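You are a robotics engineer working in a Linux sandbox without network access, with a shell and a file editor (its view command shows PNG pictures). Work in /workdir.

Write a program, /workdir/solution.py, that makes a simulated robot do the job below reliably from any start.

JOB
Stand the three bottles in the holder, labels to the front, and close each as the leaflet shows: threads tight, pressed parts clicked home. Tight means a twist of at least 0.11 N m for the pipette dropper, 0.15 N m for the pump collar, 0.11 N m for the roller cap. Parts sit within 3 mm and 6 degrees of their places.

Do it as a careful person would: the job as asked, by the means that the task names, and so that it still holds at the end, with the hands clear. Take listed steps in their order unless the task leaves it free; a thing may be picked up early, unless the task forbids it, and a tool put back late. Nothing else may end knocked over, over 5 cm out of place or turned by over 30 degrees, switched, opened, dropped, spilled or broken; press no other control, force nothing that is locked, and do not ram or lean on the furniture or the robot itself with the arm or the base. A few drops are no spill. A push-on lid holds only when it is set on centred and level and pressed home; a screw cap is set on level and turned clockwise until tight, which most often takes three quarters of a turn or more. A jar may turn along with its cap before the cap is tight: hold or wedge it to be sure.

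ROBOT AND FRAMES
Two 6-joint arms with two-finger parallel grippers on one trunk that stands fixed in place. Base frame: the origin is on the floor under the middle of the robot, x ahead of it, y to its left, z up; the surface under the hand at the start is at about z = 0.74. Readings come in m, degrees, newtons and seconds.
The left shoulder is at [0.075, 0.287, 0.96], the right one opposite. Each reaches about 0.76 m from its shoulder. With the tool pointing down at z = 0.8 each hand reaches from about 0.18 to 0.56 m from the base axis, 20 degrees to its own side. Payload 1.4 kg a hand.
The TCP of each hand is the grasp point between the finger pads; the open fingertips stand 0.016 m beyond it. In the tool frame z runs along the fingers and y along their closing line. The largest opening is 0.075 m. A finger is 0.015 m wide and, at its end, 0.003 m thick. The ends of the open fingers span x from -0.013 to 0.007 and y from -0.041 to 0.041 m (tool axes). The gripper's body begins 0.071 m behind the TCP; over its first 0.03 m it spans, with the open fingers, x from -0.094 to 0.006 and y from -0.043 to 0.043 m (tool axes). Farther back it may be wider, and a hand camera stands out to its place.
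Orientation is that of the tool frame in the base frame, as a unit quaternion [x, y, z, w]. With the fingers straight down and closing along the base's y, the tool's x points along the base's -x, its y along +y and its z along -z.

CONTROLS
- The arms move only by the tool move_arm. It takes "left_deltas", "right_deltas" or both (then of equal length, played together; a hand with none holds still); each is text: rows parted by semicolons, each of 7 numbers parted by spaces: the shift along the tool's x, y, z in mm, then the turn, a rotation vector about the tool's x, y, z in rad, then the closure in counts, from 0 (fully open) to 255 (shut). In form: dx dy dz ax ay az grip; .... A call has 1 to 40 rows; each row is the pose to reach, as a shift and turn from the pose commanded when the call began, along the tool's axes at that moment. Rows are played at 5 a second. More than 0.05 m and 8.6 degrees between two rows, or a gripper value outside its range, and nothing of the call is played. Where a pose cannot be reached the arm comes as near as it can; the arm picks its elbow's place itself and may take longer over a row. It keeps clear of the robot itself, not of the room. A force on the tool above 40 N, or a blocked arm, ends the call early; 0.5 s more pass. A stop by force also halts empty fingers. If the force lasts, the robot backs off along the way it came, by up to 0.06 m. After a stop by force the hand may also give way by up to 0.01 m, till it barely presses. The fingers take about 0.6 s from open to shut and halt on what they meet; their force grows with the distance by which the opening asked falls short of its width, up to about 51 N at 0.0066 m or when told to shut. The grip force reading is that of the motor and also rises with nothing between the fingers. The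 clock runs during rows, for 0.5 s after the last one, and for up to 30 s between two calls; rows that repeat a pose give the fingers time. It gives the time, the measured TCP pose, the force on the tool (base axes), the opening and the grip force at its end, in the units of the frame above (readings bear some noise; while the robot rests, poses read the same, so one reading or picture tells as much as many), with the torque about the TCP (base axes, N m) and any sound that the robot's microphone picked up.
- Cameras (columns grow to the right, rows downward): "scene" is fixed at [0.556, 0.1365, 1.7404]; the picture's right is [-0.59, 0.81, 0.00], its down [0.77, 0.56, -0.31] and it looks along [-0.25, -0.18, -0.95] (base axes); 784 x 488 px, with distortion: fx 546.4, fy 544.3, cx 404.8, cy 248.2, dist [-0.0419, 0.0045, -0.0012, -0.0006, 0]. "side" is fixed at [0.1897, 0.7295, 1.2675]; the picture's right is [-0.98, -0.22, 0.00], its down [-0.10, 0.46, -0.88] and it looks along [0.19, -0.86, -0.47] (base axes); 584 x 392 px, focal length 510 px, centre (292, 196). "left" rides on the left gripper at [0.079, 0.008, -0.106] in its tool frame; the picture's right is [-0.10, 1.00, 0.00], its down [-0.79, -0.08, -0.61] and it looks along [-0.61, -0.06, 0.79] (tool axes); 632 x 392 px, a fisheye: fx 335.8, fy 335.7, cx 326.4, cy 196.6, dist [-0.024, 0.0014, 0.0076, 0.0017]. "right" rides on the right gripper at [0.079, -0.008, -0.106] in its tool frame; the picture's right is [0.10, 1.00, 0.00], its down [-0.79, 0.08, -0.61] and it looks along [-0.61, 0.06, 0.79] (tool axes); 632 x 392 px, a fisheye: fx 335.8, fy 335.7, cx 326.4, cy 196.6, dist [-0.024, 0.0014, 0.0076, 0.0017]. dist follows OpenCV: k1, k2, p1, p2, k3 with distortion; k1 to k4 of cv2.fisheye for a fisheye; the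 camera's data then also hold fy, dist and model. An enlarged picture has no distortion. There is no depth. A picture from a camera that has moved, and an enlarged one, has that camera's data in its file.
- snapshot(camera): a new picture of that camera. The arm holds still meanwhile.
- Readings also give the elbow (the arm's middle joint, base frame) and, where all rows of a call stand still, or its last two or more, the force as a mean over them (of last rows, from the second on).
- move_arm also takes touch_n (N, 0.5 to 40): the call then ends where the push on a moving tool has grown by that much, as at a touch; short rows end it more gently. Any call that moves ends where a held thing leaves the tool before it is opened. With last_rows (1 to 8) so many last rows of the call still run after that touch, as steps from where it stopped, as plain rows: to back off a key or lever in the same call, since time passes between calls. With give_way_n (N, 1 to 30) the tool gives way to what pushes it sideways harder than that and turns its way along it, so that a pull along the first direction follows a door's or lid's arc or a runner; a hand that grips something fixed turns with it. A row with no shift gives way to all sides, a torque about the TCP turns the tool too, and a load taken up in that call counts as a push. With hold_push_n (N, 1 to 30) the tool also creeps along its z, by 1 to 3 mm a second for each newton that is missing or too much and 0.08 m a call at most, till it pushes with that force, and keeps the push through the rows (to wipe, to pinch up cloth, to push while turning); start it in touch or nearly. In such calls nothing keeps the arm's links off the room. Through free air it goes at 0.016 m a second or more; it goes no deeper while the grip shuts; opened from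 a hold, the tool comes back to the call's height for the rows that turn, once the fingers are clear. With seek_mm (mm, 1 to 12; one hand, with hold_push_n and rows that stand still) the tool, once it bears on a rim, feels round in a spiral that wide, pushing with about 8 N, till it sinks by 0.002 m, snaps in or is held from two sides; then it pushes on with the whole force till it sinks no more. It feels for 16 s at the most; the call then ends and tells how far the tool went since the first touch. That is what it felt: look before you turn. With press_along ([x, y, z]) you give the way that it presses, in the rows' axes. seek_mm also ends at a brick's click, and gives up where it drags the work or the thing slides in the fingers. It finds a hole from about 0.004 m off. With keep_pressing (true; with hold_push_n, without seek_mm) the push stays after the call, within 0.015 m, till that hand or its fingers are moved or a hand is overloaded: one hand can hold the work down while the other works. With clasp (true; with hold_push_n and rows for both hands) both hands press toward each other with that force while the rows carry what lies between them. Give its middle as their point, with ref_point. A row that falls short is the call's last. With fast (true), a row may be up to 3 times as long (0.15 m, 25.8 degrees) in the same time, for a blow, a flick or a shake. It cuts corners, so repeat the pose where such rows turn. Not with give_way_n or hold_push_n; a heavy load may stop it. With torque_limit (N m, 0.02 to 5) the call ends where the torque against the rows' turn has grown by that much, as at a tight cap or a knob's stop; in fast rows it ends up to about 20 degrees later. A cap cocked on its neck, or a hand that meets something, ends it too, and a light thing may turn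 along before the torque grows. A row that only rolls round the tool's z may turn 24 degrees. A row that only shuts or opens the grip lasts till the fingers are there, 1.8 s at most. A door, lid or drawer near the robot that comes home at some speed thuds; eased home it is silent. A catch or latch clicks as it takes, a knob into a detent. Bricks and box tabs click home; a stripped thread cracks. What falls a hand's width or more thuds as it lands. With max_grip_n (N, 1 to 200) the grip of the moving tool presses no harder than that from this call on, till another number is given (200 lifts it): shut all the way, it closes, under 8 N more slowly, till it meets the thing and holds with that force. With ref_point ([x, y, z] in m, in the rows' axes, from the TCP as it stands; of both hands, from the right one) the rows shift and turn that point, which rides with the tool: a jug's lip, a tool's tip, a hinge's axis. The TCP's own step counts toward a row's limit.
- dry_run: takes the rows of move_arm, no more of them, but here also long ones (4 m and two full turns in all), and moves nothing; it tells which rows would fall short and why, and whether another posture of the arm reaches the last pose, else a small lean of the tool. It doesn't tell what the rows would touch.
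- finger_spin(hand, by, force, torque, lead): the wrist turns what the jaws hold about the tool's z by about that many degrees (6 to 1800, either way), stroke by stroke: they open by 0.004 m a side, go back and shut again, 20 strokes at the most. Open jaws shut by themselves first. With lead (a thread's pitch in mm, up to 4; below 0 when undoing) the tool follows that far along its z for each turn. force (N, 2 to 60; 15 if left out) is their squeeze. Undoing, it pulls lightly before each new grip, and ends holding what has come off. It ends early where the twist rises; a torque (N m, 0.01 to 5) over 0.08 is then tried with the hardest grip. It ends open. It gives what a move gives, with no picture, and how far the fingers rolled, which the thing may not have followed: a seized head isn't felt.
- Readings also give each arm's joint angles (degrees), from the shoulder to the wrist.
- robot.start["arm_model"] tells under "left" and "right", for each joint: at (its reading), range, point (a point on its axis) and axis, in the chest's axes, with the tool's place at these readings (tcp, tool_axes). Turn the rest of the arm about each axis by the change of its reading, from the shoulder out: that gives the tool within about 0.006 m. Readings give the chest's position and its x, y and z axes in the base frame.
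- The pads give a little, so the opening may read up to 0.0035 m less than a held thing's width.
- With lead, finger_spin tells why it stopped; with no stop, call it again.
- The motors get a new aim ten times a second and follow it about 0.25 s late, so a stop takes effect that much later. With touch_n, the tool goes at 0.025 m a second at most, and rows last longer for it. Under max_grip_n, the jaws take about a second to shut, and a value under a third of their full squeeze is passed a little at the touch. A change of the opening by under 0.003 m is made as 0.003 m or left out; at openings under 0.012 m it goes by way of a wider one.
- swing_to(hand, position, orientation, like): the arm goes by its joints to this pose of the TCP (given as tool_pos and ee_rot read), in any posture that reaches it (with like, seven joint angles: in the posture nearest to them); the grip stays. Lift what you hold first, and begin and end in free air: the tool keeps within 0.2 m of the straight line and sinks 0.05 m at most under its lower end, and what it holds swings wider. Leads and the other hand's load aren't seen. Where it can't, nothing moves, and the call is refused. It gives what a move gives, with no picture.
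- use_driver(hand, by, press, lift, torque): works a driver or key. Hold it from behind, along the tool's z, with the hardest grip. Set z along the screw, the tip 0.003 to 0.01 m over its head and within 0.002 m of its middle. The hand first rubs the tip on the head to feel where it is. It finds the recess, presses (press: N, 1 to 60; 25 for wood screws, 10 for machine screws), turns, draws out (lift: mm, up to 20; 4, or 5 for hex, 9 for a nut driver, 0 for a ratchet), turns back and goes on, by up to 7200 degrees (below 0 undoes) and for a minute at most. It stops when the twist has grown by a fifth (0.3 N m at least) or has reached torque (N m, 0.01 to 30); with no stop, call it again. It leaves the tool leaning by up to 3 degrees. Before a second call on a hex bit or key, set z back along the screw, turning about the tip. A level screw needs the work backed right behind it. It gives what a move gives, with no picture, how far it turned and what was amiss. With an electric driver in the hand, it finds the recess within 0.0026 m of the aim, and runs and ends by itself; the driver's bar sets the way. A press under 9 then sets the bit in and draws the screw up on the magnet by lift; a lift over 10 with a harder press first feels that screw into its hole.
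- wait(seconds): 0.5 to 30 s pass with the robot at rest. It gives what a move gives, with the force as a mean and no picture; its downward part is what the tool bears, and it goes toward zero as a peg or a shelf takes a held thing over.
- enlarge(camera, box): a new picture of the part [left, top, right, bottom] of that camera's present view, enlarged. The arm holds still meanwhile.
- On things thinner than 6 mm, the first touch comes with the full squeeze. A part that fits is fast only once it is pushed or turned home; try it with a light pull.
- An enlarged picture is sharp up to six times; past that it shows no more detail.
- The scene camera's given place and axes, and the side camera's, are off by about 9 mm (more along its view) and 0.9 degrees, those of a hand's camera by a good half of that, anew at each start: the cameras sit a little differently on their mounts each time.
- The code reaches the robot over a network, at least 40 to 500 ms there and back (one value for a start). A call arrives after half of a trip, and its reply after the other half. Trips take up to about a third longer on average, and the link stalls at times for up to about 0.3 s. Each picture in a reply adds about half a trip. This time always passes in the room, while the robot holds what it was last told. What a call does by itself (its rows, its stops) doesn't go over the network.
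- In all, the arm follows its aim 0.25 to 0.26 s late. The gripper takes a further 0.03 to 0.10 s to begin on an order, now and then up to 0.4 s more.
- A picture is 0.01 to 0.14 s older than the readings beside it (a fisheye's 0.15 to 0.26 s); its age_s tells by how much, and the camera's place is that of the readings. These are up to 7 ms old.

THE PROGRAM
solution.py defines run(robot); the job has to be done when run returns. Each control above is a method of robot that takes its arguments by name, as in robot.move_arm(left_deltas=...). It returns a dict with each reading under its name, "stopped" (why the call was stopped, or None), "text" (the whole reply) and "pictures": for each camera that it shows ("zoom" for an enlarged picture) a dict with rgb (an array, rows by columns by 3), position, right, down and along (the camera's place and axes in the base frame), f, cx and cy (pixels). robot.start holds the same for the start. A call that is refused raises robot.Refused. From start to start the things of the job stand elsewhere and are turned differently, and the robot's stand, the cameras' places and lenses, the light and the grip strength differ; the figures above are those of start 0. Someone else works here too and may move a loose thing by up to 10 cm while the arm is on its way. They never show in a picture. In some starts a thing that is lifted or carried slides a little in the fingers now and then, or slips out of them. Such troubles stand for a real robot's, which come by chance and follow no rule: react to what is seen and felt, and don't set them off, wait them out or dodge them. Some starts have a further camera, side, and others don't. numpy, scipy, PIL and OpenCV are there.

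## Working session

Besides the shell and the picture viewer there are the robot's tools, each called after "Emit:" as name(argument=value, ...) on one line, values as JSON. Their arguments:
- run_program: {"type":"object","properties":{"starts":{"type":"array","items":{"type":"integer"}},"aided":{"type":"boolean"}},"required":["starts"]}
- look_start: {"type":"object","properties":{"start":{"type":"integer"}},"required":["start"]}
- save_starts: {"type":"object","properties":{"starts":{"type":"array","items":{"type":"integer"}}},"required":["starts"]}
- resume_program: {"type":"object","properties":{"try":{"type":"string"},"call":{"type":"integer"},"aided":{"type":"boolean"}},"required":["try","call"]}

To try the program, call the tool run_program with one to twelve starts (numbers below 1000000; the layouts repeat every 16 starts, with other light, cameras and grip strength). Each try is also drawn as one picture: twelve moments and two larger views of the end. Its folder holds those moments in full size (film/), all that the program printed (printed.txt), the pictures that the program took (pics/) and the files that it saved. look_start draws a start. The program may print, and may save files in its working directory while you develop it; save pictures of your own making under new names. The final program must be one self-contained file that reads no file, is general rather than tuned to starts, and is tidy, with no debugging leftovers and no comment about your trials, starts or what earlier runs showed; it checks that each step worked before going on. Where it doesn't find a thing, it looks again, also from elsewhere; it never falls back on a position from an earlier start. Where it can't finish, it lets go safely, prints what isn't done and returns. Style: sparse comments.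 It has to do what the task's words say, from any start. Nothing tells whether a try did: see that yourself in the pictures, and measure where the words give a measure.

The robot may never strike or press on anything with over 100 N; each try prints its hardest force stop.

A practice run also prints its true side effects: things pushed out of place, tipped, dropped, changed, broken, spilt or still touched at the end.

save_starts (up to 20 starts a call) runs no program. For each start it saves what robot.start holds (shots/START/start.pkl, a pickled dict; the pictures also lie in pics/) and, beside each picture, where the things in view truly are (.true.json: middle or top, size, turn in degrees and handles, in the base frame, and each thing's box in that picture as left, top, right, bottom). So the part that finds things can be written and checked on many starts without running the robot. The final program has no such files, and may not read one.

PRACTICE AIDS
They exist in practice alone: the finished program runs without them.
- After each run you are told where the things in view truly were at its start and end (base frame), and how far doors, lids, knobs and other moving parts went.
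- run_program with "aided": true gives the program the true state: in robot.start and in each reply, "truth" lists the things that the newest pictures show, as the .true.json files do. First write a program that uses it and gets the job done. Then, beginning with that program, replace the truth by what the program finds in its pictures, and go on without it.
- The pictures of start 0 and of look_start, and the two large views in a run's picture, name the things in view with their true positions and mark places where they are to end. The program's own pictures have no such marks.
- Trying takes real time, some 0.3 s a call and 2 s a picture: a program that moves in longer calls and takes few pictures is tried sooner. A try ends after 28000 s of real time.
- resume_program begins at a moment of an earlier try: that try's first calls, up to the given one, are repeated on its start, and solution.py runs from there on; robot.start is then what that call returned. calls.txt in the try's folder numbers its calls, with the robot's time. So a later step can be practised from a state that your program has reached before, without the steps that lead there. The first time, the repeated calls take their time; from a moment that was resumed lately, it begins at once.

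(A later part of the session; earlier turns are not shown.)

```bash
cd /workdir; cat > src/a_base.py <<'E'
"""Stands three show bottles in their holder and closes them as the leaflet shows."""
import cv2
import numpy as np
from scipy import ndimage
from scipy.optimize import least_squares
from scipy.spatial.transform import Rotation
import pickle, time, os  #D

# Lengths are in millimetres and angles in radians; poses are 4x4 matrices.
DEG = np.pi / 180
UP = np.array([0.0, 0.0, 1.0])
TABLE = 740.0
FINGERS_DOWN = np.diag([-1.0, 1.0, -1.0])

DBG = dict(text=[], pics=[], reads=[], calls=0, npic=0, draw=[])  #D
def dbg(*a):  #D
    np.set_printoptions(precision=2, suppress=True, linewidth=200)  #D
    with open('log.txt', 'a') as f: print('[%d]' % DBG['calls'], *[('%.3f' % x if isinstance(x, (float, np.floating)) else x) for x in a], file=f)  #D
def dump(kind, x):  #D
    with open('log.pkl', 'ab') as f: pickle.dump((kind, DBG['calls'], x), f)  #D


class Failed(Exception):
    pass


# ---------------------------------------------------------------- geometry

def rot(v):
    return cv2.Rodrigues(np.asarray(v, float).reshape(3, 1))[0]


def rotvec(R):
    return Rotation.from_matrix(R[:3, :3]).as_rotvec()


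def rot_z(a):
    return rot([0, 0, a])


def pose(p=(0, 0, 0), R=None):
    T = np.eye(4)
    T[:3, 3] = p
    if R is not None:
        T[:3, :3] = R
    return T


def inv(T):
    return pose(-T[:3, :3].T @ T[:3, 3], T[:3, :3].T)


def apply(T, P):
    return np.asarray(P, float) @ T[:3, :3].T + T[:3, 3]


def shifted(T, d):
    return pose(T[:3, 3] + d, T[:3, :3])


def raised(T, h):
    return shifted(T, h * UP)


def turned(T, v, about):
    R = rot(v)
    return pose(about - R @ about, R) @ T


def between(A, B, s):
    v = rotvec(B[:3, :3] @ A[:3, :3].T)
    return pose(A[:3, 3] + s * (B[:3, 3] - A[:3, 3]), rot(s * v) @ A[:3, :3])


def norm(v):
    return float(np.linalg.norm(v))


def unit(v):
    v = np.asarray(v, float)
    return v / np.maximum(np.linalg.norm(v, axis=-1, keepdims=True), 1e-12)


def wrap(a):
    return (a + np.pi) % (2 * np.pi) - np.pi


def bearing(v):
    return float(np.arctan2(v[1], v[0]))


def tool_pose(p, heading, lean=0.0):
    """Fingers down, the camera looking along heading; lean swings the fingertips that way."""
    return pose(p, rot_z(heading) @ rot([0, -lean, 0]) @ FINGERS_DOWN)


# ---------------------------------------------------------------- kinematics

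class Chain:
    """One arm: base yaw, three pitch joints, wrist yaw and roll, with the same signs for both arms."""

    def __init__(self, model, chest):
        live = [i for i, a in enumerate(model["axis"]) if any(a)]
        self.live = live
        self.zero = np.array([0, 0, 90, 90, 90, 0]) * DEG
        at = np.array(model["at"])[live] * DEG
        self.points = (np.array(model["point"])[live] + chest) * 1000
        self.axes = unit(np.array(model["axis"])[live])
        self.rest = pose((np.array(model["tcp"]) + chest) * 1000, np.array(model["tool_axes"]).T)
        rest, self.points, axes = self.frames(self.zero - at)
        self.rest = pose(rest[:3, 3], FINGERS_DOWN)
        self.sign = np.sign(axes.sum(1))
        self.axes = np.abs(np.round(axes))
        ends = (np.array(model["range"])[live] * DEG - self.zero[:, None]) * self.sign[:, None]
        self.low, self.high = ends.min(1), ends.max(1)
        self.base = self.points[0]

    def joints(self, reading):
        return (np.array(reading)[self.live] * DEG - self.zero) * self.sign

    def frames(self, q):
        T, points, axes = np.eye(4), [], []
        for p, a, angle in zip(self.points, self.axes, q):
            points.append(apply(T, p))
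            axes.append(T[:3, :3] @ a)
            R = rot(a * angle)
            T = T @ pose(p - R @ p, R)
        return T @ self.rest, np.array(points), np.array(axes)

    def fk(self, q):
        return self.frames(q)[0]

    def jacobian(self, q):
        T, points, axes = self.frames(q)
        return np.vstack([np.cross(axes, T[:3, 3] - points).T, axes.T])

    def ik(self, T):
        P = self.points
        wrist0 = np.array([P[5, 0], P[5, 1], P[4, 2]])
        wrist = apply(T @ inv(self.rest), wrist0) - P[0]
        yaw = bearing(wrist)
        R = rot_z(-yaw) @ T[:3, :3] @ FINGERS_DOWN
        pitch, side = np.arctan2(R[0, 2], R[2, 2]), -np.arcsin(np.clip(R[1, 2], -1, 1))
        roll = np.arctan2(R[1, 0], R[1, 1])
        d = rot_z(-yaw) @ wrist + P[0] - rot([0, pitch, 0]) @ (wrist0 - P[3]) - P[1]
        upper, fore = P[2] - P[1], P[3] - P[2]
        a, b = norm(upper), norm(fore)
        c = (d[0] ** 2 + d[2] ** 2 - a * a - b * b) / (2 * a * b)
        if abs(c) > 1:
            return None
        bend = np.arccos(c)
        shoulder = np.arctan2(d[0], d[2]) - np.arctan2(b * np.sin(bend), a + b * c)
        elbow = bend - np.arctan2(fore[0], fore[2])
        return np.array([yaw, shoulder, elbow, pitch - shoulder - elbow, side, roll])

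    def margin(self, T):
        """How far the pose is from the joints' ends and from a stretched elbow."""
        q = self.ik(T)
        if q is None:
            return -np.pi
        return float(min((q - self.low).min(), (self.high - q).min(), q[2] + 62 * DEG))
E
cat > tools/build.py <<'E'
import sys,re
# build.py [final] files...  -> solution.py
a=sys.argv[1:]
final=a[0]=='final'
if final: a=a[1:]
txt='\n\n'.join(open(f).read() for f in a)
if final:
    txt='\n'.join(l for l in txt.split('\n') if not l.rstrip().endswith('#D'))
    txt=re.sub(r'\n{4,}','\n\n\n',txt)
open('/workdir/solution.py','w').write(txt)
compile(txt,'solution.py','exec')
E
mkdir -p exp; cat > exp/common.py <<'E'
class XArm:
    def __init__(s,robot,side,model):
        s.robot=robot;s.side=side;s.chain=Chain(model[side],np.array([0,0,0.96]));s.r=robot.start;s.grip=0;s.cmd=s.read()
        sy=1 if side=='left' else -1
        s.mount=pose([79,8*sy,-106],Rotation.from_matrix(np.array([[-.1*sy,1,0],[-.79,-.08*sy,-.61],[-.61,-.06*sy,.79]]).T).as_matrix())
    def call(s,name,**k):
        DBG['calls']+=1
        r=getattr(s.robot,name)(**k)
        if 'clock' in r and r['clock'] is not None:
            s.r=r;dump('read',(s.side,name,k,s.cmd,{k:v for k,v in r.items() if k!='pictures'}))
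        if r['stopped']: dbg('STOP',r['stopped'])
        return r
    def read(s): return pose(np.array(s.r[s.side+'_tool_pos'])*1000,Rotation.from_quat(s.r[s.side+'_ee_rot']).as_matrix())
    def swing(s,T):
        s.cmd=T
        return s.call('swing_to',hand=s.side,position=list(T[:3,3]/1000),orientation=list(Rotation.from_matrix(T[:3,:3]).as_quat()))
    def play(s,Ts,grips=None,**k):
        I=inv(s.cmd);rows=[]
        for i,T in enumerate(Ts):
            if grips is not None: s.grip=grips[i]
            D=I@T;rows.append('%.3f %.3f %.3f %.6f %.6f %.6f %d'%(*D[:3,3],*rotvec(D),s.grip))
        s.cmd=Ts[-1]
        return s.call('move_arm',**{s.side+'_deltas':';'.join(rows)},**k)
    def go(s,T,step=25,hold=2,**k):
        n=int(max(1,np.ceil(norm(T[:3,3]-s.cmd[:3,3])/step),np.ceil(norm(rotvec(inv(s.cmd)@T))/(7*DEG))))
        return s.play([between(s.cmd,T,(i+1)/n) for i in range(n)]+[T]*hold,**k)
    def pic(s,tag,p=None,zoom=1,cam=None):
        if p is None: r=s.call('snapshot',camera=s.side);P=r['pictures'][s.side]
        else:
            c=apply(inv(s.read()@s.mount),p);th=np.arctan2(norm(c[:2]),c[2])
            u=np.array([326.4,196.6])+335.8*th*(1-.024*th*th)*unit(c[:2])
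            h=np.array([316,196])/zoom;u=np.clip(u,h,np.array([632,392])-h)
            r=s.call('enlarge',camera=s.side,box=[int(x) for x in(*(u-h),*(u+h))]);P=r['pictures']['zoom']
        DBG['npic']+=1
        dump('pic',dict(tag=tag,side=s.side,n=DBG['npic'],read=s.read(),cmd=s.cmd,r={k:v for k,v in s.r.items() if k not in('pictures','text','arm_model')},truth=r.get('truth'),**P))
E
cat > exp/e2.py <<'E'
def run(robot):
    tr={t['name']:np.array(t['centre'])*1000 for t in robot.start['truth']}
    L=XArm(robot,'left',robot.start['arm_model']);R=XArm(robot,'right',robot.start['arm_model'])
    L.swing(tool_pose([280,400,950],0))
    for A,names in((R,['neck wiper','roller ball','pump collar','spray button','spray pump','pipette dropper','capping holder']),(L,['roller cap','spray cover','spray show bottle','dropper show bottle','roller show bottle'])):
        first=True
        for n in names:
            p=tr[n];h=bearing(p-A.chain.base)
            if 'dropper'==n[-7:]: h=20*DEG
            if 'holder' in n: h=30*DEG
            z=850 if A is R else 855
            if 'holder' in n: z=900
            for lean,back in((0,15),(38,45)):
                T=tool_pose([p[0]-back*np.cos(h),p[1]-back*np.sin(h),z+(10 if lean==0 else -10)],h,lean*DEG)
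                if first: A.swing(raised(T,40));first=False
                A.go(T,hold=3)
                A.pic(n+' full')
                A.pic(n,p,1.4 if 'holder' in n else 2.5 if('bottle' in n or 'dropper' in n or 'cover' in n or 'spray pump' in n) else 4)
        A.go(raised(A.cmd,60))
        A.go(tool_pose([300,400 if A is L else -400,950],0))
E
python3 tools/build.py src/a_base.py exp/common.py exp/e2.py
cat > tools/lib.py <<'E'
import pickle,glob,sys,cv2,numpy as np
np.set_printoptions(precision=2,suppress=True,linewidth=200)
def rd(r):
    return r if isinstance(r,str) and '/' in r else sorted(glob.glob('/workdir/runs/%03d_*'%int(r)))[0]
def load(r):
    o=[]
    with open(rd(r)+'/log.pkl','rb') as f:
        while 1:
            try:o.append(pickle.load(f))
            except EOFError:break
    return o
def pics(r): return [x for k,c,x in load(r) if k=='pic']
def sheet(ims,cols,name,w=None,rgb=True):
    ims=[np.ascontiguousarray(i[:,:,::-1] if rgb else i) for i in ims]
    if w: ims=[cv2.resize(i,(w,int(w*ims[0].shape[0]/ims[0].shape[1])),interpolation=cv2.INTER_AREA) for i in ims]
    while len(ims)%cols: ims.append(ims[0]*0)
    cv2.imwrite('/workdir/v/'+name,np.vstack([np.hstack(ims[i:i+cols]) for i in range(0,len(ims),cols)]))
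E
python3 - <<'E'
import pickle
exec(open('/workdir/src/a_base.py').read())
d=pickle.load(open('/workdir/shots/1/start.pkl','rb'))
for s in('left','right'):
    c=Chain(d['arm_model'][s],np.array([0,0,.96]));q=c.joints(d[s+'_joint angles'])+np.array([0,0,0,-.3,.2,.4]);print(q/DEG,c.ik(c.fk(q))/DEG,c.fk(c.joints(d[s+'_joint angles']))[:3,3],d[s+'_tool_pos'],c.low/DEG,c.high/DEG)
E
```

```text
[-34.3         20.7         -7.4        -30.78873385  10.8591559
  56.51831181] [-34.30692138  20.69432868  -7.39199285 -30.7898032   10.86123583
  56.52503367] [318.05561778  92.33952884 968.82013239] [0.318, 0.0928, 0.9685] [-173.  -88.  -88. -178.  -88. -118.] [148. 118.  85.  -2.  88. 118.]
[ 28.2         11.2         -7.1        -21.48873385  11.9591559
  -4.68168819] [ 28.20153046  11.19835682  -7.09846767 -21.48893235  11.95869851
  -4.68318112] [ 297.99812168 -147.53748308 1021.01721296] [0.2981, -0.1477, 1.0212] [-148.  -88.  -88. -178.  -88. -118.] [173. 118.  85.  -2.  88. 118.]
```

Emit:
run_program(starts=[1], aided=true)

```text
start 1: the program ran to its end; ended at 82 s after 79 calls; force stops 0; side effects: none; picture: runs/004_start1/film.png
truly, at the start (base frame, m): capping holder middle [0.476, -0.091, 0.758], turned 113.0 degrees; dropper show bottle middle [0.489, 0.099, 0.781], turned -116.0 degrees; spray show bottle middle [0.463, 0.206, 0.781], turned -116.0 degrees; roller show bottle middle [0.53, 0.173, 0.781], turned -116.0 degrees; spray pump middle [0.492, -0.356, 0.789], turned -90.0 degrees; neck wiper middle [0.425, -0.27, 0.75], turned -90.0 degrees; pipette dropper middle [0.39, -0.47, 0.752], turned 108.0 degrees; pump collar middle [0.425, -0.37, 0.751], turned -90.0 degrees; spray button middle [0.352, -0.32, 0.751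], turned -90.0 degrees; spray cover middle [0.403, 0.235, 0.767], turned -116.0 degrees; roller ball middle [0.425, -0.32, 0.755], turned -90.0 degrees; roller cap middle [0.386, 0.15, 0.759], turned -116.0 degrees; show bottle tray middle [0.449, 0.166, 0.745], turned -116.0 degrees; closure tray middle [0.42, -0.32, 0.774], turned -90.0 degrees
truly, at the end (base frame, m): capping holder middle [0.476, -0.091, 0.758], turned 113.0 degrees; dropper show bottle middle [0.489, 0.099, 0.781], turned -116.0 degrees; spray show bottle middle [0.463, 0.206, 0.781], turned -116.0 degrees; roller show bottle middle [0.53, 0.173, 0.781], turned -116.0 degrees; spray pump middle [0.492, -0.356, 0.789], turned -90.0 degrees; neck wiper middle [0.425, -0.27, 0.75], turned -90.0 degrees; pipette dropper middle [0.39, -0.47, 0.752], turned 108.0 degrees; pump collar middle [0.425, -0.37, 0.751], turned -90.0 degrees; spray button middle [0.352, -0.32, 0.751], turned -90.0 degrees; spray cover middle [0.403, 0.235, 0.767], turned -116.0 degrees; roller ball middle [0.425, -0.32, 0.755], turned -90.0 degrees; roller cap middle [0.386, 0.15, 0.759], turned -116.0 degrees; closure tray middle [0.42, -0.32, 0.774], turned -90.0 degrees; show bottle tray middle [0.449, 0.166, 0.745], turned -116.0 degrees; face cloth middle [0.596, 0.416, 0.758], its own corners [[0.694, 0.504, 0.756], [0.505, 0.505, 0.747], [0.496, 0.353, 0.747], [0.694, 0.326, 0.751]], 39% lying open; face cloth tray middle [0.595, 0.415, 0.76], turned -90.0 degrees
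```

```bash
cd /workdir; cat > /tmp/s.py <<'E'
import sys;sys.path.insert(0,'/workdir/tools')
from lib import *
P=pics(4)
print(len(P));
for p in P[:2]:print({k:v for k,v in p.items() if k not in('rgb','r','truth','cmd')},p['rgb'].shape)
sheet([P[i]['rgb'] for i in(0,1,3,5,7,9,11,13,15)],3,'a.png')
sheet([P[i]['rgb'] for i in(17,19,21,23,24,25,26,27,28)],3,'b.png')
sheet([P[i]['rgb'] for i in(29,31,33,35,37,39,41,43,47)],3,'c.png')
E
python3 /tmp/s.py
```

```text
48
{'tag': 'neck wiper full', 'side': 'right', 'n': 1, 'read': array([[  -1.  ,   -0.07,    0.02,  412.5 ],
       [  -0.07,    1.  ,    0.  , -272.8 ],
       [  -0.02,   -0.  ,   -1.  ,  868.6 ],
       [   0.  ,    0.  ,    0.  ,    1.  ]]), 'position': array([ 0.33, -0.29,  0.97]), 'right': array([-0.16,  0.99, -0.  ]), 'down': array([0.77, 0.13, 0.63]), 'along': array([ 0.62,  0.1 , -0.78]), 'f': 335.8, 'cx': 326.4, 'cy': 196.6, 'fy': 335.7, 'dist': array([-0.02,  0.  ,  0.01,  0.  ]), 'model': 'fisheye', 'age_s': 0.19} (392, 632, 3)
{'tag': 'neck wiper', 'side': 'right', 'n': 2, 'read': array([[  -1.  ,   -0.07,    0.02,  412.5 ],
       [  -0.07,    1.  ,    0.  , -272.8 ],
       [  -0.02,   -0.  ,   -1.  ,  868.6 ],
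       [   0.  ,    0.  ,    0.  ,    1.  ]]), 'position': array([ 0.33, -0.29,  0.97]), 'right': array([-0.16,  0.99, -0.  ]), 'down': array([0.77, 0.13, 0.63]), 'along': array([ 0.62,  0.1 , -0.78]), 'f': 1227.9, 'cx': 309.2, 'cy': 683.4, 'age_s': 0.193} (632, 632, 3)Traceback (most recent call last):
  File "/tmp/s.py", line 6, in <module>
    sheet([P[i]['rgb'] for i in(0,1,3,5,7,9,11,13,15)],3,'a.png')
    ~~~~~^^^^^^^^^^^^^^^^^^^^^^^^^^^^^^^^^^^^^^^^^^^^^^^^^^^^^^^^
  File "/workdir/tools/lib.py", line 17, in sheet
    cv2.imwrite('/workdir/v/'+name,np.vstack([np.hstack(ims[i:i+cols]) for i in range(0,len(ims),cols)]))
                                              ~~~~~~~~~^^^^^^^^^^^^^^^
    return _nx.concatenate(arrs, 1, dtype=dtype, casting=casting)
           ~~~~~~~~~~~~~~~^^^^^^^^^^^^^^^^^^^^^^^^^^^^^^^^^^^^^^^
ValueError: all the input array dimensions except for the concatenation axis must match exactly, but along dimension 0, the array at index 0 has size 392 and the array at index 1 has size 632
```

View /workdir/v/a.png

```text
The path /workdir/v/a.png does not exist. Please provide a valid path.
```

View /workdir/v/b.png

```text
The path /workdir/v/b.png does not exist. Please provide a valid path.
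```

View /workdir/v/c.png

```text
The path /workdir/v/c.png does not exist. Please provide a valid path.
```

```bash
cd /workdir; python3 - <<'E'
s=open('tools/lib.py').read()
s=s[:s.index('def sheet')]+'''def sheet(ims,cols,name,w=520,h=None,rgb=True):
    h=h or w;o=[]
    for i in ims:
        i=np.ascontiguousarray(i[:,:,::-1] if rgb else i);k=min(w/i.shape[1],h/i.shape[0])
        i=cv2.resize(i,(int(i.shape[1]*k),int(i.shape[0]*k)),interpolation=cv2.INTER_AREA if k<1 else cv2.INTER_CUBIC)
        c=np.zeros((h,w,3),np.uint8);c[:i.shape[0],:i.shape[1]]=i;o.append(c)
    while len(o)%cols: o.append(o[0]*0)
    cv2.imwrite('/workdir/v/'+name,np.vstack([np.hstack(o[i:i+cols]) for i in range(0,len(o),cols)]))
'''
open('tools/lib.py','w').write(s)
E
cat > /tmp/s.py <<'E'
import sys;sys.path.insert(0,'/workdir/tools')
from lib import *
P=pics(4)
for p in P[1::4]:print(p['tag'],p['f'],p['cx'],p['cy'],p['rgb'].shape)
print([x[2]['box'] for k,c,x in load(4) if k=='read' and x[1]=='enlarge'])
sheet([P[i]['rgb'] for i in(0,1,3,5,7,9,11,13,15)],3,'a.jpg')
sheet([P[i]['rgb'] for i in(17,19,21,23,24,25,26,27,28)],3,'b.jpg')
sheet([P[i]['rgb'] for i in(29,31,33,35,37,39,41,43,47)],3,'c.jpg')
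E
python3 /tmp/s.py
```

```text
neck wiper 1227.9 309.2 683.4 (632, 632, 3)
roller ball 1241.9 346.6 638.5 (632, 632, 3)
pump collar 1240.9 342.4 642.4 (632, 632, 3)
spray button 1243.1 317.5 633.8 (632, 632, 3)
spray pump 739.0 337.9 478.3 (632, 632, 3)
pipette dropper 718.4 335.2 535.5 (632, 632, 3)
capping holder 330.4 321.9 403.6 (632, 632, 3)
roller cap 1229.0 300.8 679.9 (632, 632, 3)
spray cover 730.3 298.7 504.9 (632, 632, 3)
spray show bottle 736.0 321.1 489.8 (632, 632, 3)
dropper show bottle 735.6 318.3 490.7 (632, 632, 3)
roller show bottle 734.8 302.9 503.0 (632, 632, 3)
[]
```

View /workdir/v/a.jpg

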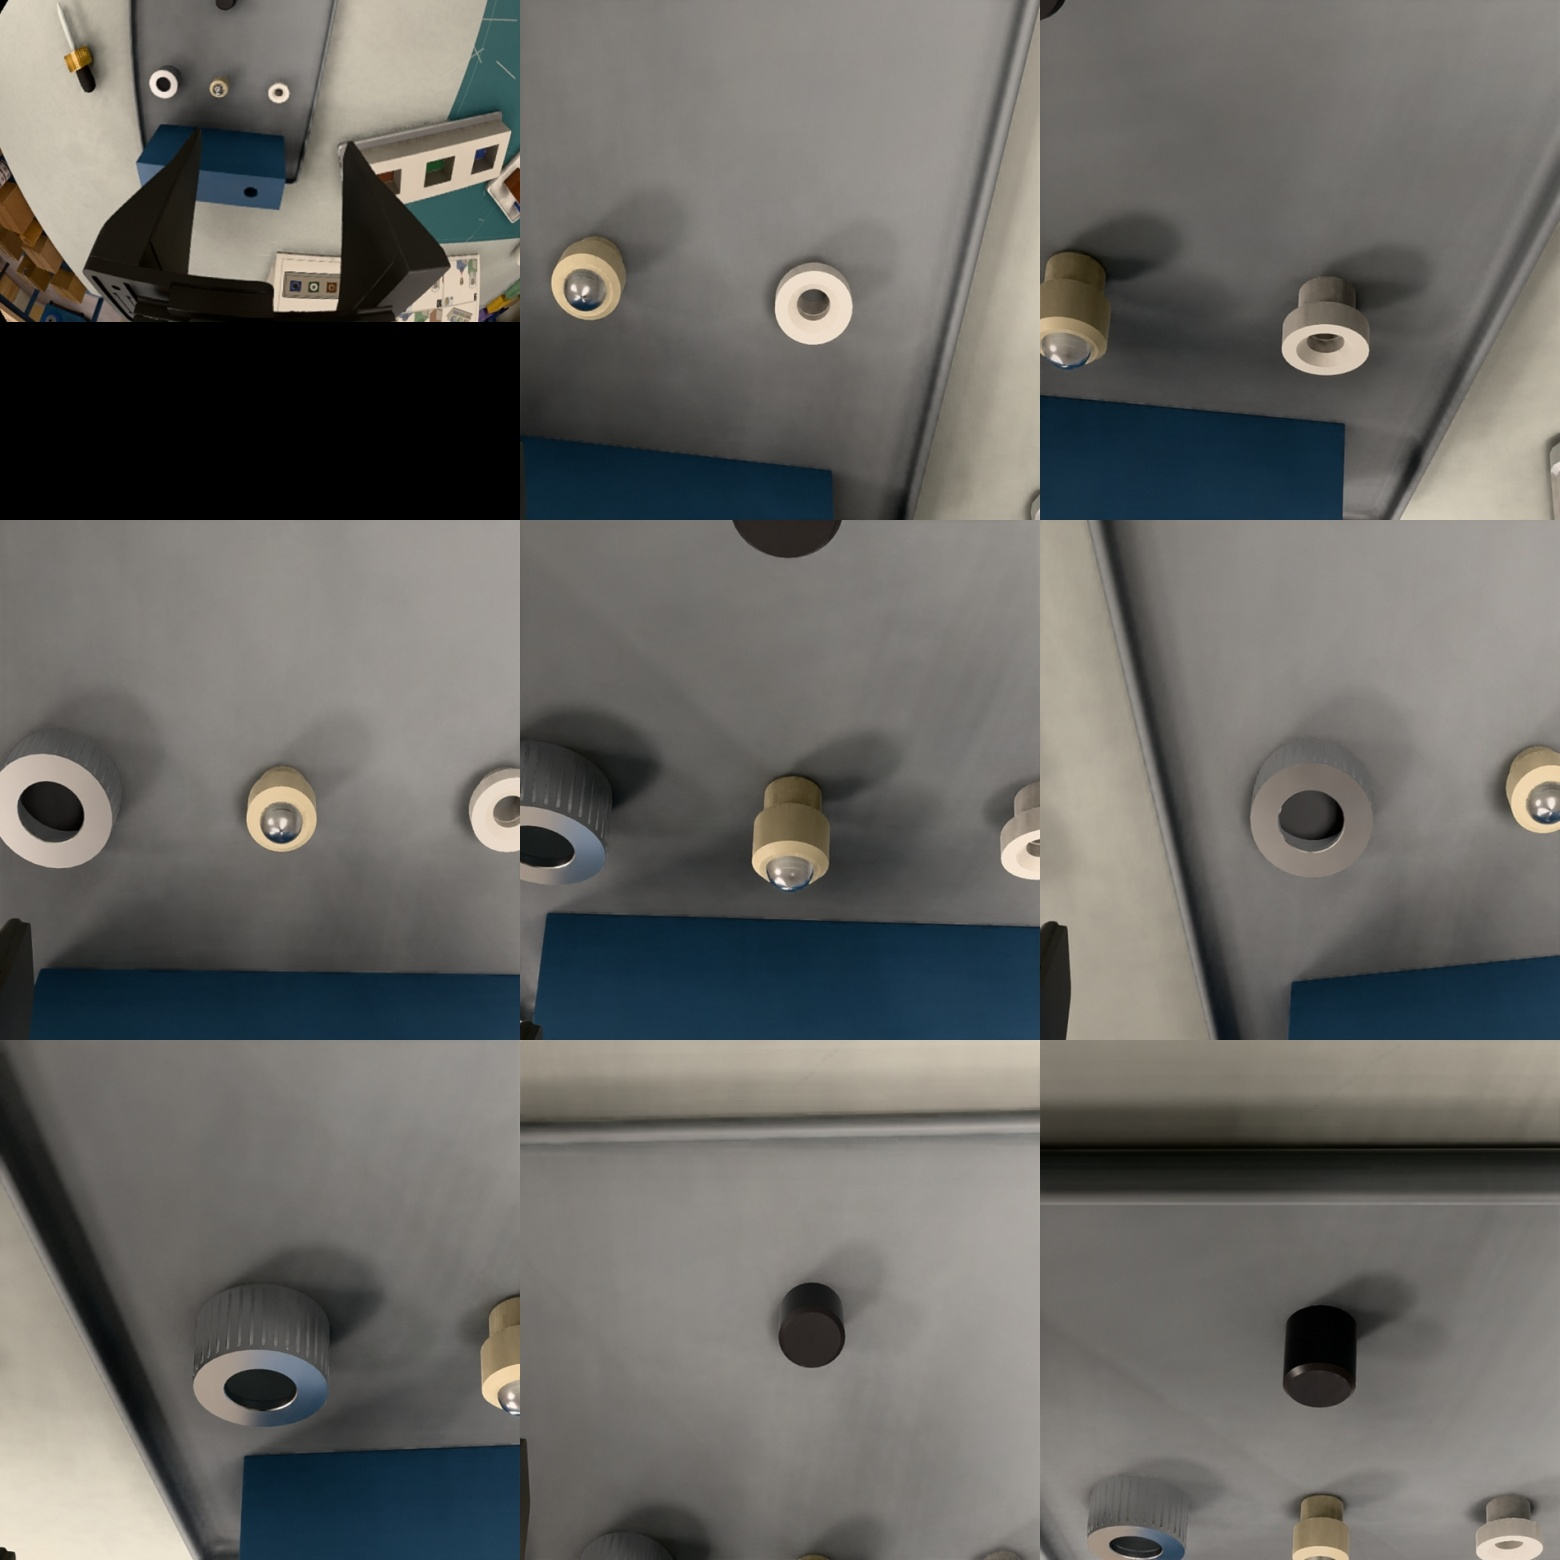

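View /workdir/v/b.jpg

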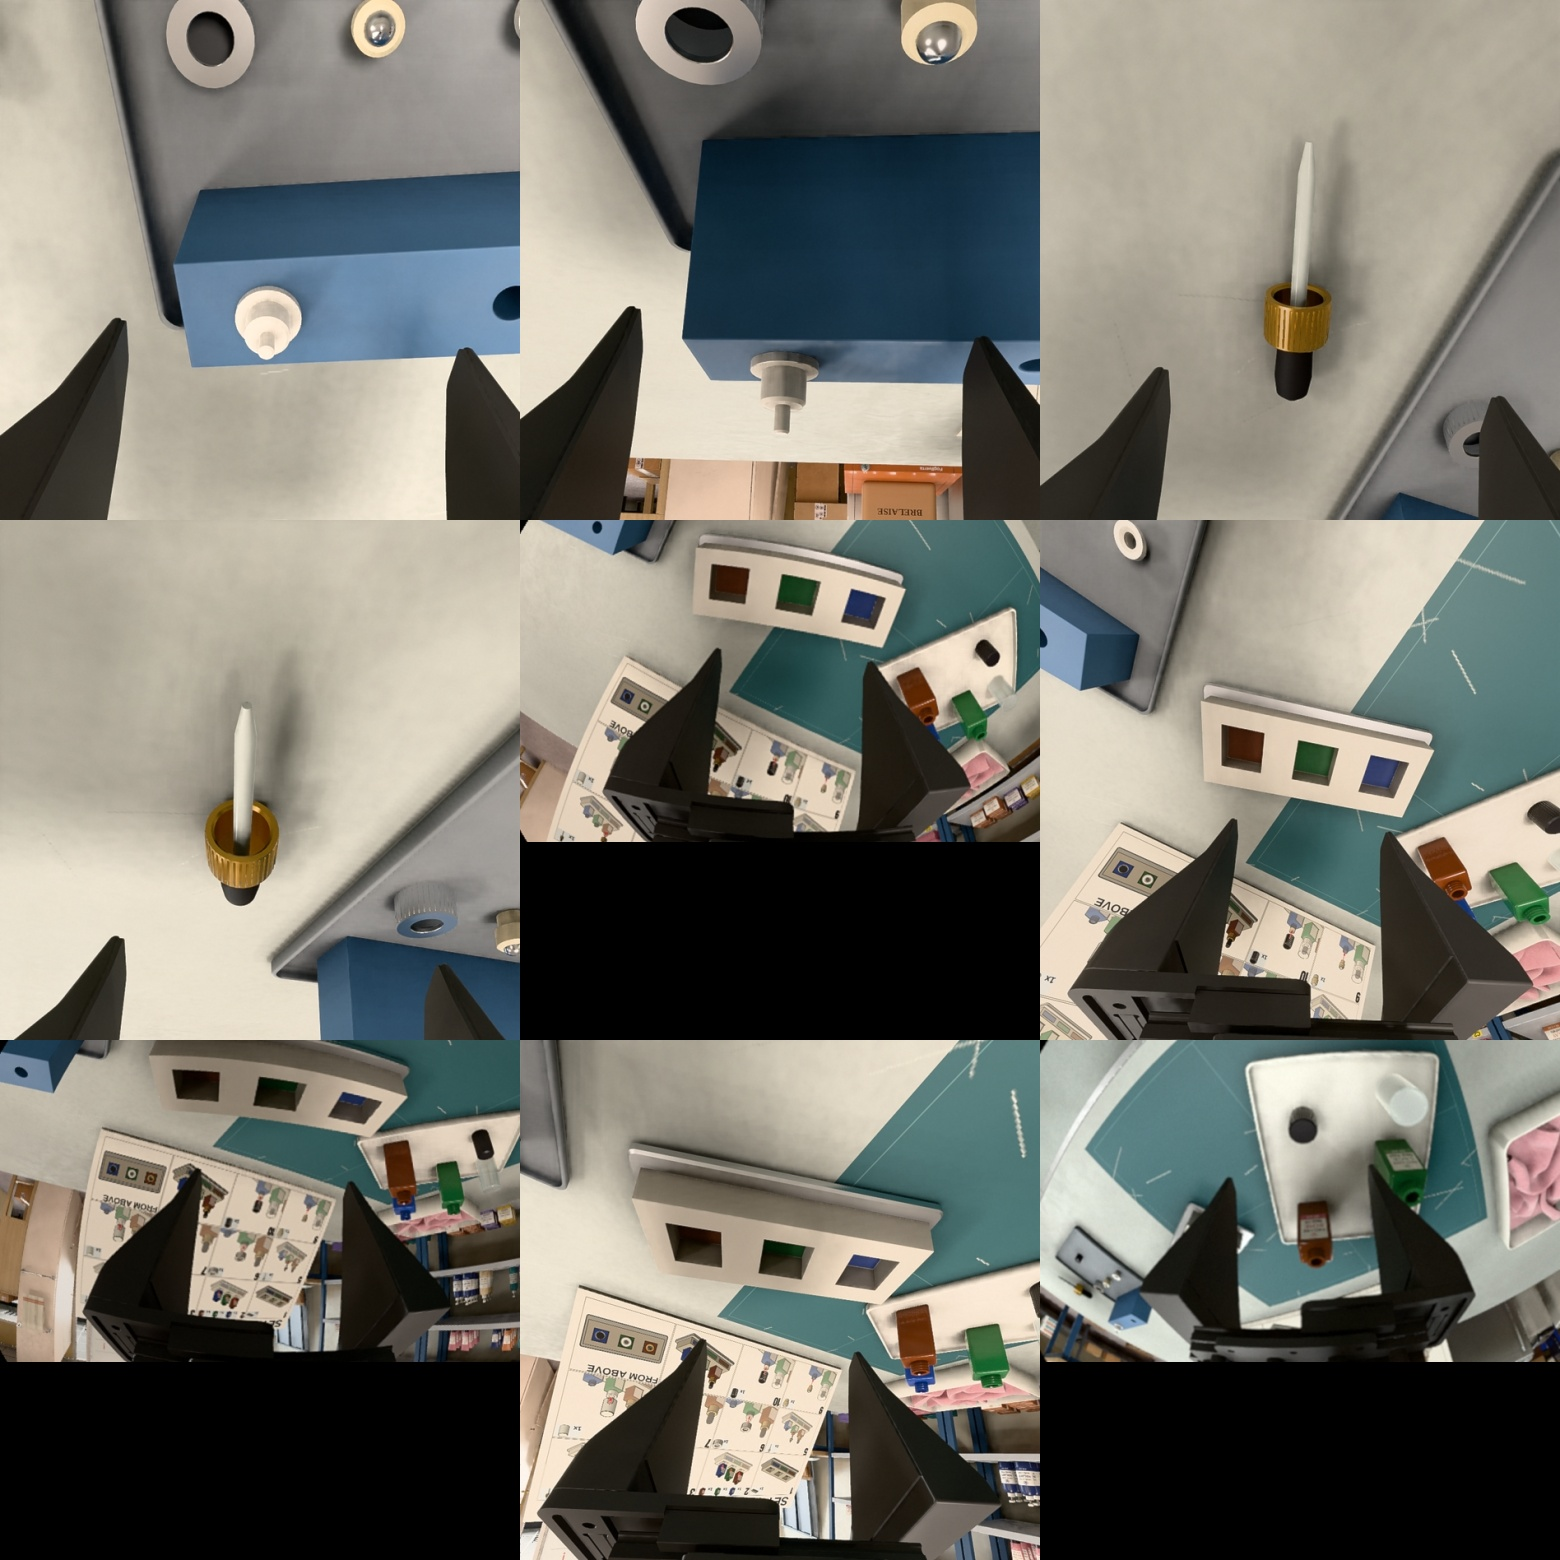

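View /workdir/v/c.jpg

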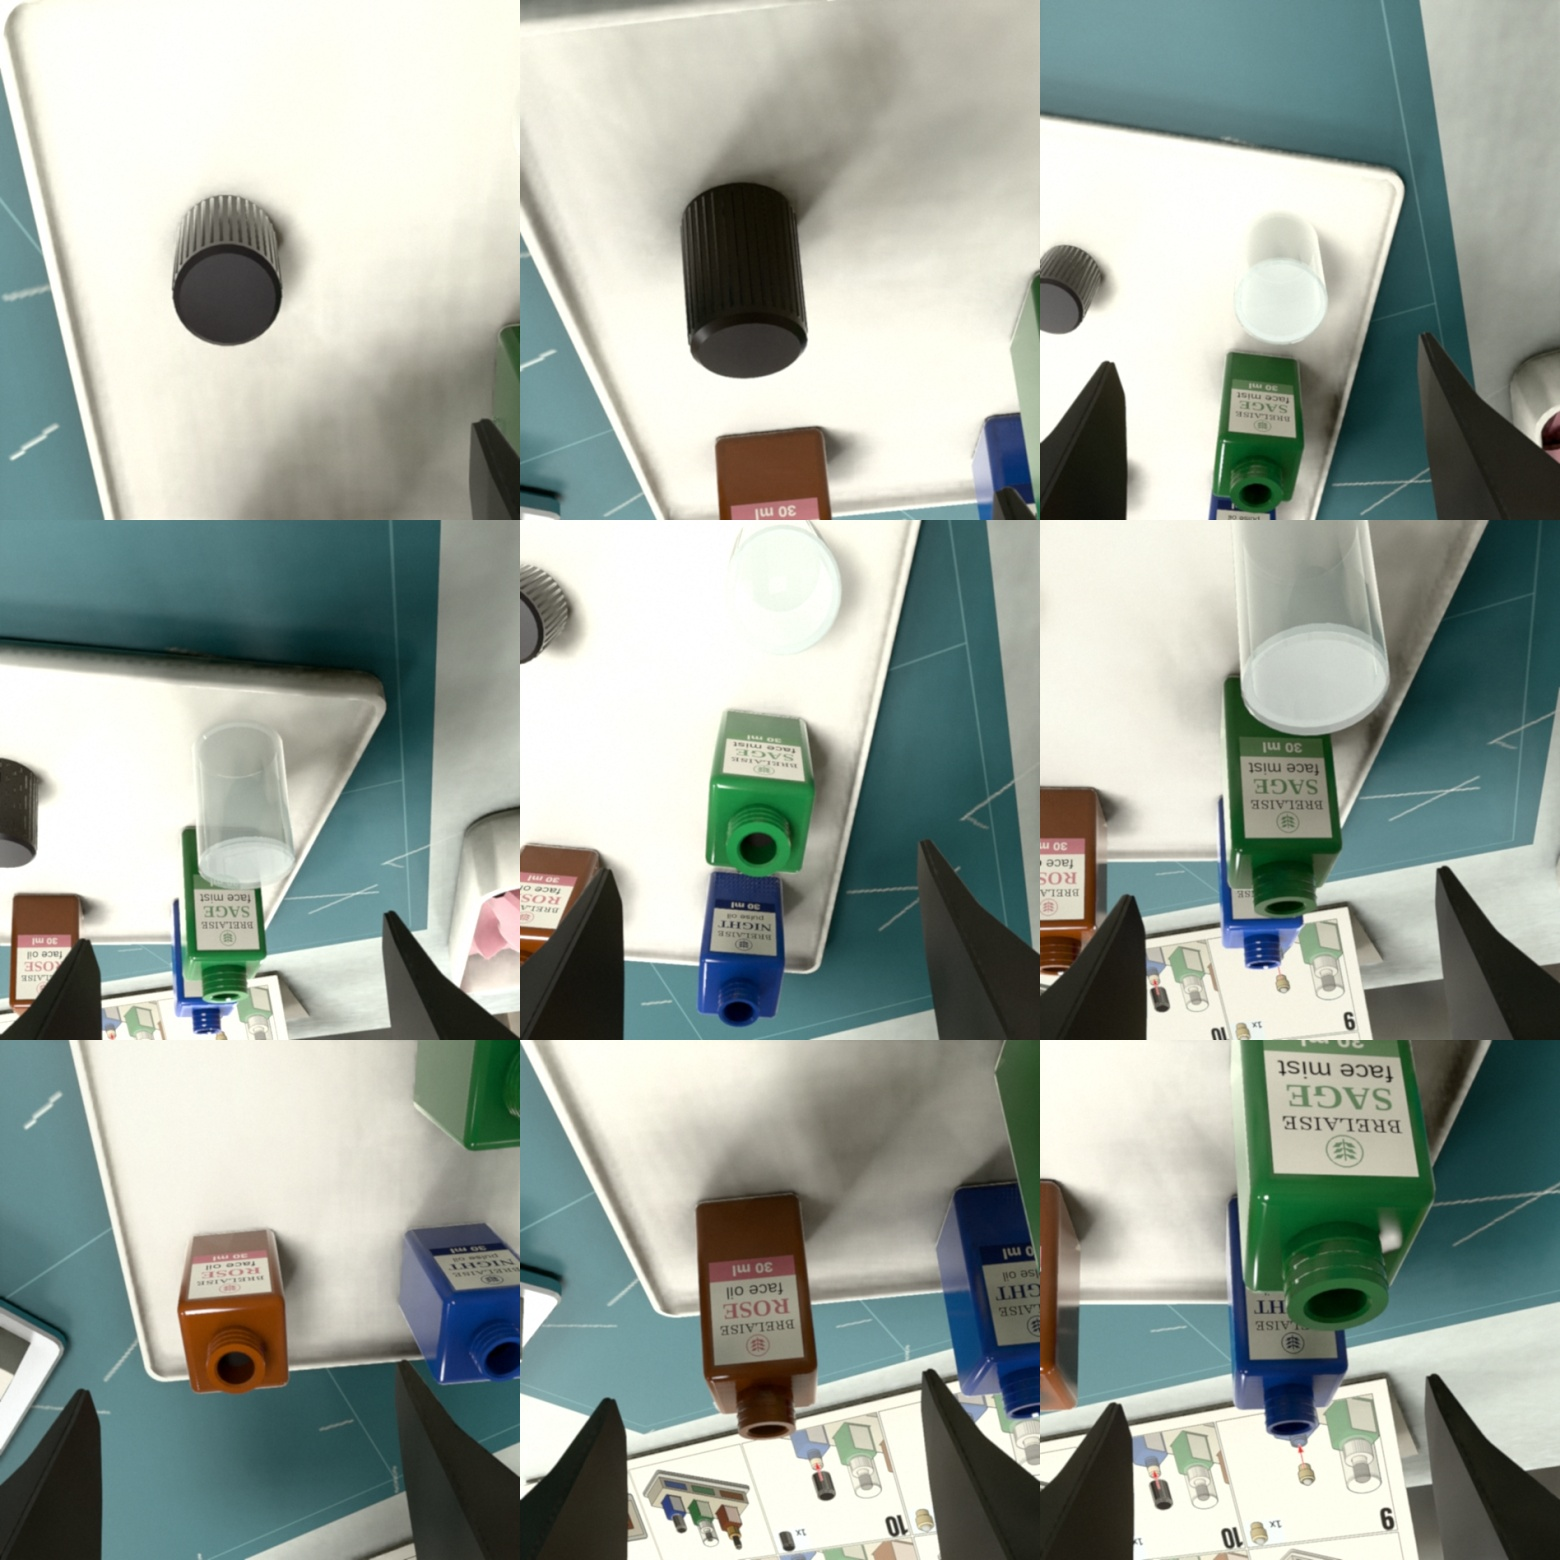

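```bash
cd /workdir
cat > exp/e3.py <<'E'
def run(robot):
    tr={t['name']:np.array(t['centre'])*1000 for t in robot.start['truth']}
    L=XArm(robot,'left',robot.start['arm_model']);R=XArm(robot,'right',robot.start['arm_model'])
    S=robot.start['pictures']['side']
    def fixed(tag,A,cam,p,half):
        S=robot.start['pictures'][cam]
        c=np.array([S['right'],S['down'],S['along']])@(p-np.array(S['position'])*1000)
        u=c[:2]/c[2]*S['f']+[S['cx'],S['cy']];h=half/c[2]*S['f']
        r=A.call('enlarge',camera=cam,box=[int(x) for x in(*(u-h),*(u+h))])
        dump('pic',dict(tag=tag,side=cam,read=A.read(),r=A.r[A.side+'_width'],**r['pictures']['zoom']))
    R.swing(tool_pose([280,-430,960],0))
    L.swing(tool_pose([330,300,1000],0))
    if abs(tr['capping holder'][0]-390)<1:
        c=np.array(S['position'])*1000;p=np.array([330,300,1000.])
        v=unit(c-p);z=unit(-UP+v*v[2])
        for tag,Rm in(('along y',np.array([np.cross(v,z),v,z]).T),('along x',np.array([v,np.cross(z,v),z]).T)):
            T=pose(p,Rm);dbg(tag,L.chain.margin(T)/DEG)
            L.go(T,hold=4)
            for g in(0,200):
                L.play([T]*5,[g]*5)
                fixed('finger '+tag,L,'side',apply(L.read(),[0,0,-20]),55)
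            fixed('hand '+tag,L,'side',apply(L.read(),[0,0,-70]),140)
    L.go(tool_pose([280,430,960],0))
    for n in('capping holder','closure tray','show bottle tray'):
        for cam in('scene','side'): fixed(n,L,cam,tr[n],140)
    rng=np.random.default_rng(0)
    H=tr['capping holder']
    for A in(R,L):
        k=0
        while k<22:
            h=bearing(H-A.chain.base)+rng.uniform(-100,100)*DEG;lean=rng.uniform(-10,35)*DEG
            T=tool_pose([0,0,0],h,lean);T=turned(T,[*rng.uniform(-.2,.2,2),0],np.zeros(3))
            d=(T@A.mount)[:3,:3]@unit([0,-.33,1])
            T=shifted(T,H+[0,0,18]-d*rng.uniform(220,330)-(T@A.mount)[:3,3])
            if A.chain.margin(T)<6*DEG or T[2,3]<850 or T[0,3]>500: continue
            k+=1
            A.go(T,hold=3)
            A.pic('cal',H,1.9)
        A.go(tool_pose([280,430 if A is L else -430,960],0))
E
python3 tools/build.py src/a_base.py exp/common.py exp/e3.py
```

```text
(no output)
```

Emit:
run_program(starts=[0,13], aided=true)

```text
start 0: the program crashed; ended at 20 s after 21 calls; force stops 0; side effects: none; picture: runs/005_start0/film.png
truly, at the start (base frame, m): capping holder middle [0.39, -0.1, 0.758], turned -134.0 degrees; dropper show bottle middle [0.471, 0.17, 0.781], turned -86.0 degrees; spray show bottle middle [0.395, 0.249, 0.781], turned -86.0 degrees; roller show bottle middle [0.47, 0.254, 0.781], turned -86.0 degrees; spray pump middle [0.442, -0.356, 0.789], turned -90.0 degrees; neck wiper middle [0.375, -0.271, 0.75], turned -91.0 degrees; pipette dropper middle [0.362, -0.264, 0.756], turned -162.0 degrees; pump collar middle [0.375, -0.37, 0.751], turned -90.0 degrees; spray button middle [0.302, -0.32, 0.751], turned -90.0 degrees; spray cover middle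 [0.328, 0.244, 0.767], turned -86.0 degrees; roller ball middle [0.375, -0.32, 0.755], turned -90.0 degrees; roller cap middle [0.356, 0.162, 0.759], turned -86.0 degrees; closure tray middle [0.37, -0.32, 0.774], turned -90.0 degrees; show bottle tray middle [0.403, 0.207, 0.745], turned -86.0 degrees; show bottle leaflet middle [0.673, -0.16, 0.873], turned -98.0 degrees
truly, at the end (base frame, m): capping holder middle [0.39, -0.1, 0.758], turned -134.0 degrees; dropper show bottle middle [0.471, 0.17, 0.781], turned -86.0 degrees; spray show bottle middle [0.395, 0.249, 0.781], turned -86.0 degrees; roller show bottle middle [0.47, 0.254, 0.781], turned -86.0 degrees; spray pump middle [0.442, -0.356, 0.789], turned -90.0 degrees; neck wiper middle [0.375, -0.271, 0.75], turned -91.0 degrees; pipette dropper middle [0.362, -0.264, 0.756], turned -162.0 degrees; pump collar middle [0.375, -0.37, 0.751], turned -90.0 degrees; spray button middle [0.302, -0.32, 0.751], turned -90.0 degrees; spray cover middle [0.328, 0.244, 0.767], turned -86.0 degrees; roller ball middle [0.375, -0.32, 0.755], turned -90.0 degrees; roller cap middle [0.356, 0.162, 0.759], turned -86.0 degrees; closure tray middle [0.37, -0.32, 0.774], turned -90.0 degrees; face cloth middle [0.546, 0.416, 0.758], its own corners [[0.644, 0.504, 0.756], [0.455, 0.505, 0.747], [0.446, 0.353, 0.747], [0.644, 0.326, 0.751]], 39% lying open; face cloth tray middle [0.545, 0.415, 0.76], turned -90.0 degrees; show bottle tray middle [0.403, 0.207, 0.745], turned -86.0 degrees
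Traceback (most recent call last):
  File "solution.py", line 225, in run
    for cam in('scene','side'): fixed(n,L,cam,tr[n],140)
                                ~~~~~^^^^^^^^^^^^^^^^^^^
  File "solution.py", line 209, in fixed
    r=A.call('enlarge',camera=cam,box=[int(x) for x in(*(u-h),*(u+h))])
  File "solution.py", line 171, in call
    r=getattr(s.robot,name)(**k)
Refused: 432 is not a number from 0 to 392

start 13: the program ran to its end; ended at 172 s after 99 calls; force stops 0; side effects: none; picture: runs/005_start13/film.png
truly, at the start (base frame, m): capping holder middle [0.417, -0.061, 0.758], turned -34.0 degrees; dropper show bottle middle [0.506, 0.154, 0.781], turned -90.0 degrees; spray show bottle middle [0.437, 0.238, 0.781], turned -90.0 degrees; roller show bottle middle [0.512, 0.238, 0.781], turned -90.0 degrees; spray pump middle [0.494, -0.302, 0.789], turned -86.0 degrees; neck wiper middle [0.421, -0.221, 0.75], turned -86.0 degrees; pipette dropper middle [0.345, -0.335, 0.756], turned -32.0 degrees; pump collar middle [0.428, -0.321, 0.751], turned -86.0 degrees; spray button middle [0.352, -0.276, 0.751], turned -86.0 degrees; spray cover middle [0.37, 0.239, 0.767], turned -90.0 degrees; roller ball middle [0.424, -0.271, 0.755], turned -86.0 degrees; roller cap middle [0.391, 0.154, 0.759], turned -90.0 degrees; show bottle tray middle [0.441, 0.196, 0.745], turned -90.0 degrees; closure tray middle [0.419, -0.272, 0.774], turned -86.0 degrees; show bottle leaflet middle [0.728, 0.009, 0.873], turned -85.0 degrees
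truly, at the end (base frame, m): capping holder middle [0.417, -0.061, 0.758], turned -34.0 degrees; dropper show bottle middle [0.506, 0.154, 0.781], turned -90.0 degrees; spray show bottle middle [0.437, 0.238, 0.781], turned -90.0 degrees; roller show bottle middle [0.512, 0.238, 0.781], turned -90.0 degrees; spray pump middle [0.494, -0.302, 0.789], turned -86.0 degrees; neck wiper middle [0.421, -0.221, 0.75], turned -86.0 degrees; pipette dropper middle [0.345, -0.335, 0.756], turned -32.0 degrees; pump collar middle [0.428, -0.321, 0.751], turned -86.0 degrees; spray button middle [0.352, -0.276, 0.751], turned -86.0 degrees; spray cover middle [0.37, 0.239, 0.767], turned -90.0 degrees; roller ball middle [0.424, -0.271, 0.755], turned -86.0 degrees; roller cap middle [0.391, 0.154, 0.759], turned -90.0 degrees; closure tray middle [0.419, -0.272, 0.774], turned -86.0 degrees; show bottle tray middle [0.441, 0.196, 0.745], turned -90.0 degrees; face cloth middle [0.596, 0.466, 0.758], its own corners [[0.694, 0.554, 0.756], [0.505, 0.555, 0.747], [0.496, 0.403, 0.747], [0.694, 0.376, 0.751]], 39% lying open; face cloth tray middle [0.595, 0.465, 0.76], turned -90.0 degrees
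```

```bash
cd /workdir; ls runs; cat runs/005*/log.txt; cat > /tmp/s.py <<'E'
import sys;sys.path.insert(0,'/workdir/tools')
from lib import *
P=pics(5)
print(len(P))
for p in P[:12]:print(p['tag'],p['f'],p['rgb'].shape,p['r'])
sheet([P[i]['rgb'] for i in(0,1,2,3,4,5,6,7,9)],3,'a.jpg')
E
python3 /tmp/s.py
```

```text
002_start3
003_start0
004_start1
005_start0
005_start13
[2] along y -6.002
[8] along x -3.967
11
finger along y 1850.1 (392, 584, 3) 0.075
finger along y 1867.4 (392, 584, 3) 0.0159
hand along y 718.7 (392, 584, 3) 0.0159
finger along x 1850.1 (392, 584, 3) 0.0747
finger along x 1850.1 (392, 584, 3) 0.0159
hand along x 721.3 (392, 584, 3) 0.0159
capping holder 1766.1 (488, 784, 3) 0.0159
capping holder 1387.5 (392, 584, 3) 0.0159
closure tray 1808.4 (488, 784, 3) 0.0159
closure tray 1637.8 (392, 584, 3) 0.0159
show bottle tray 1669.0 (488, 784, 3) 0.0159
```

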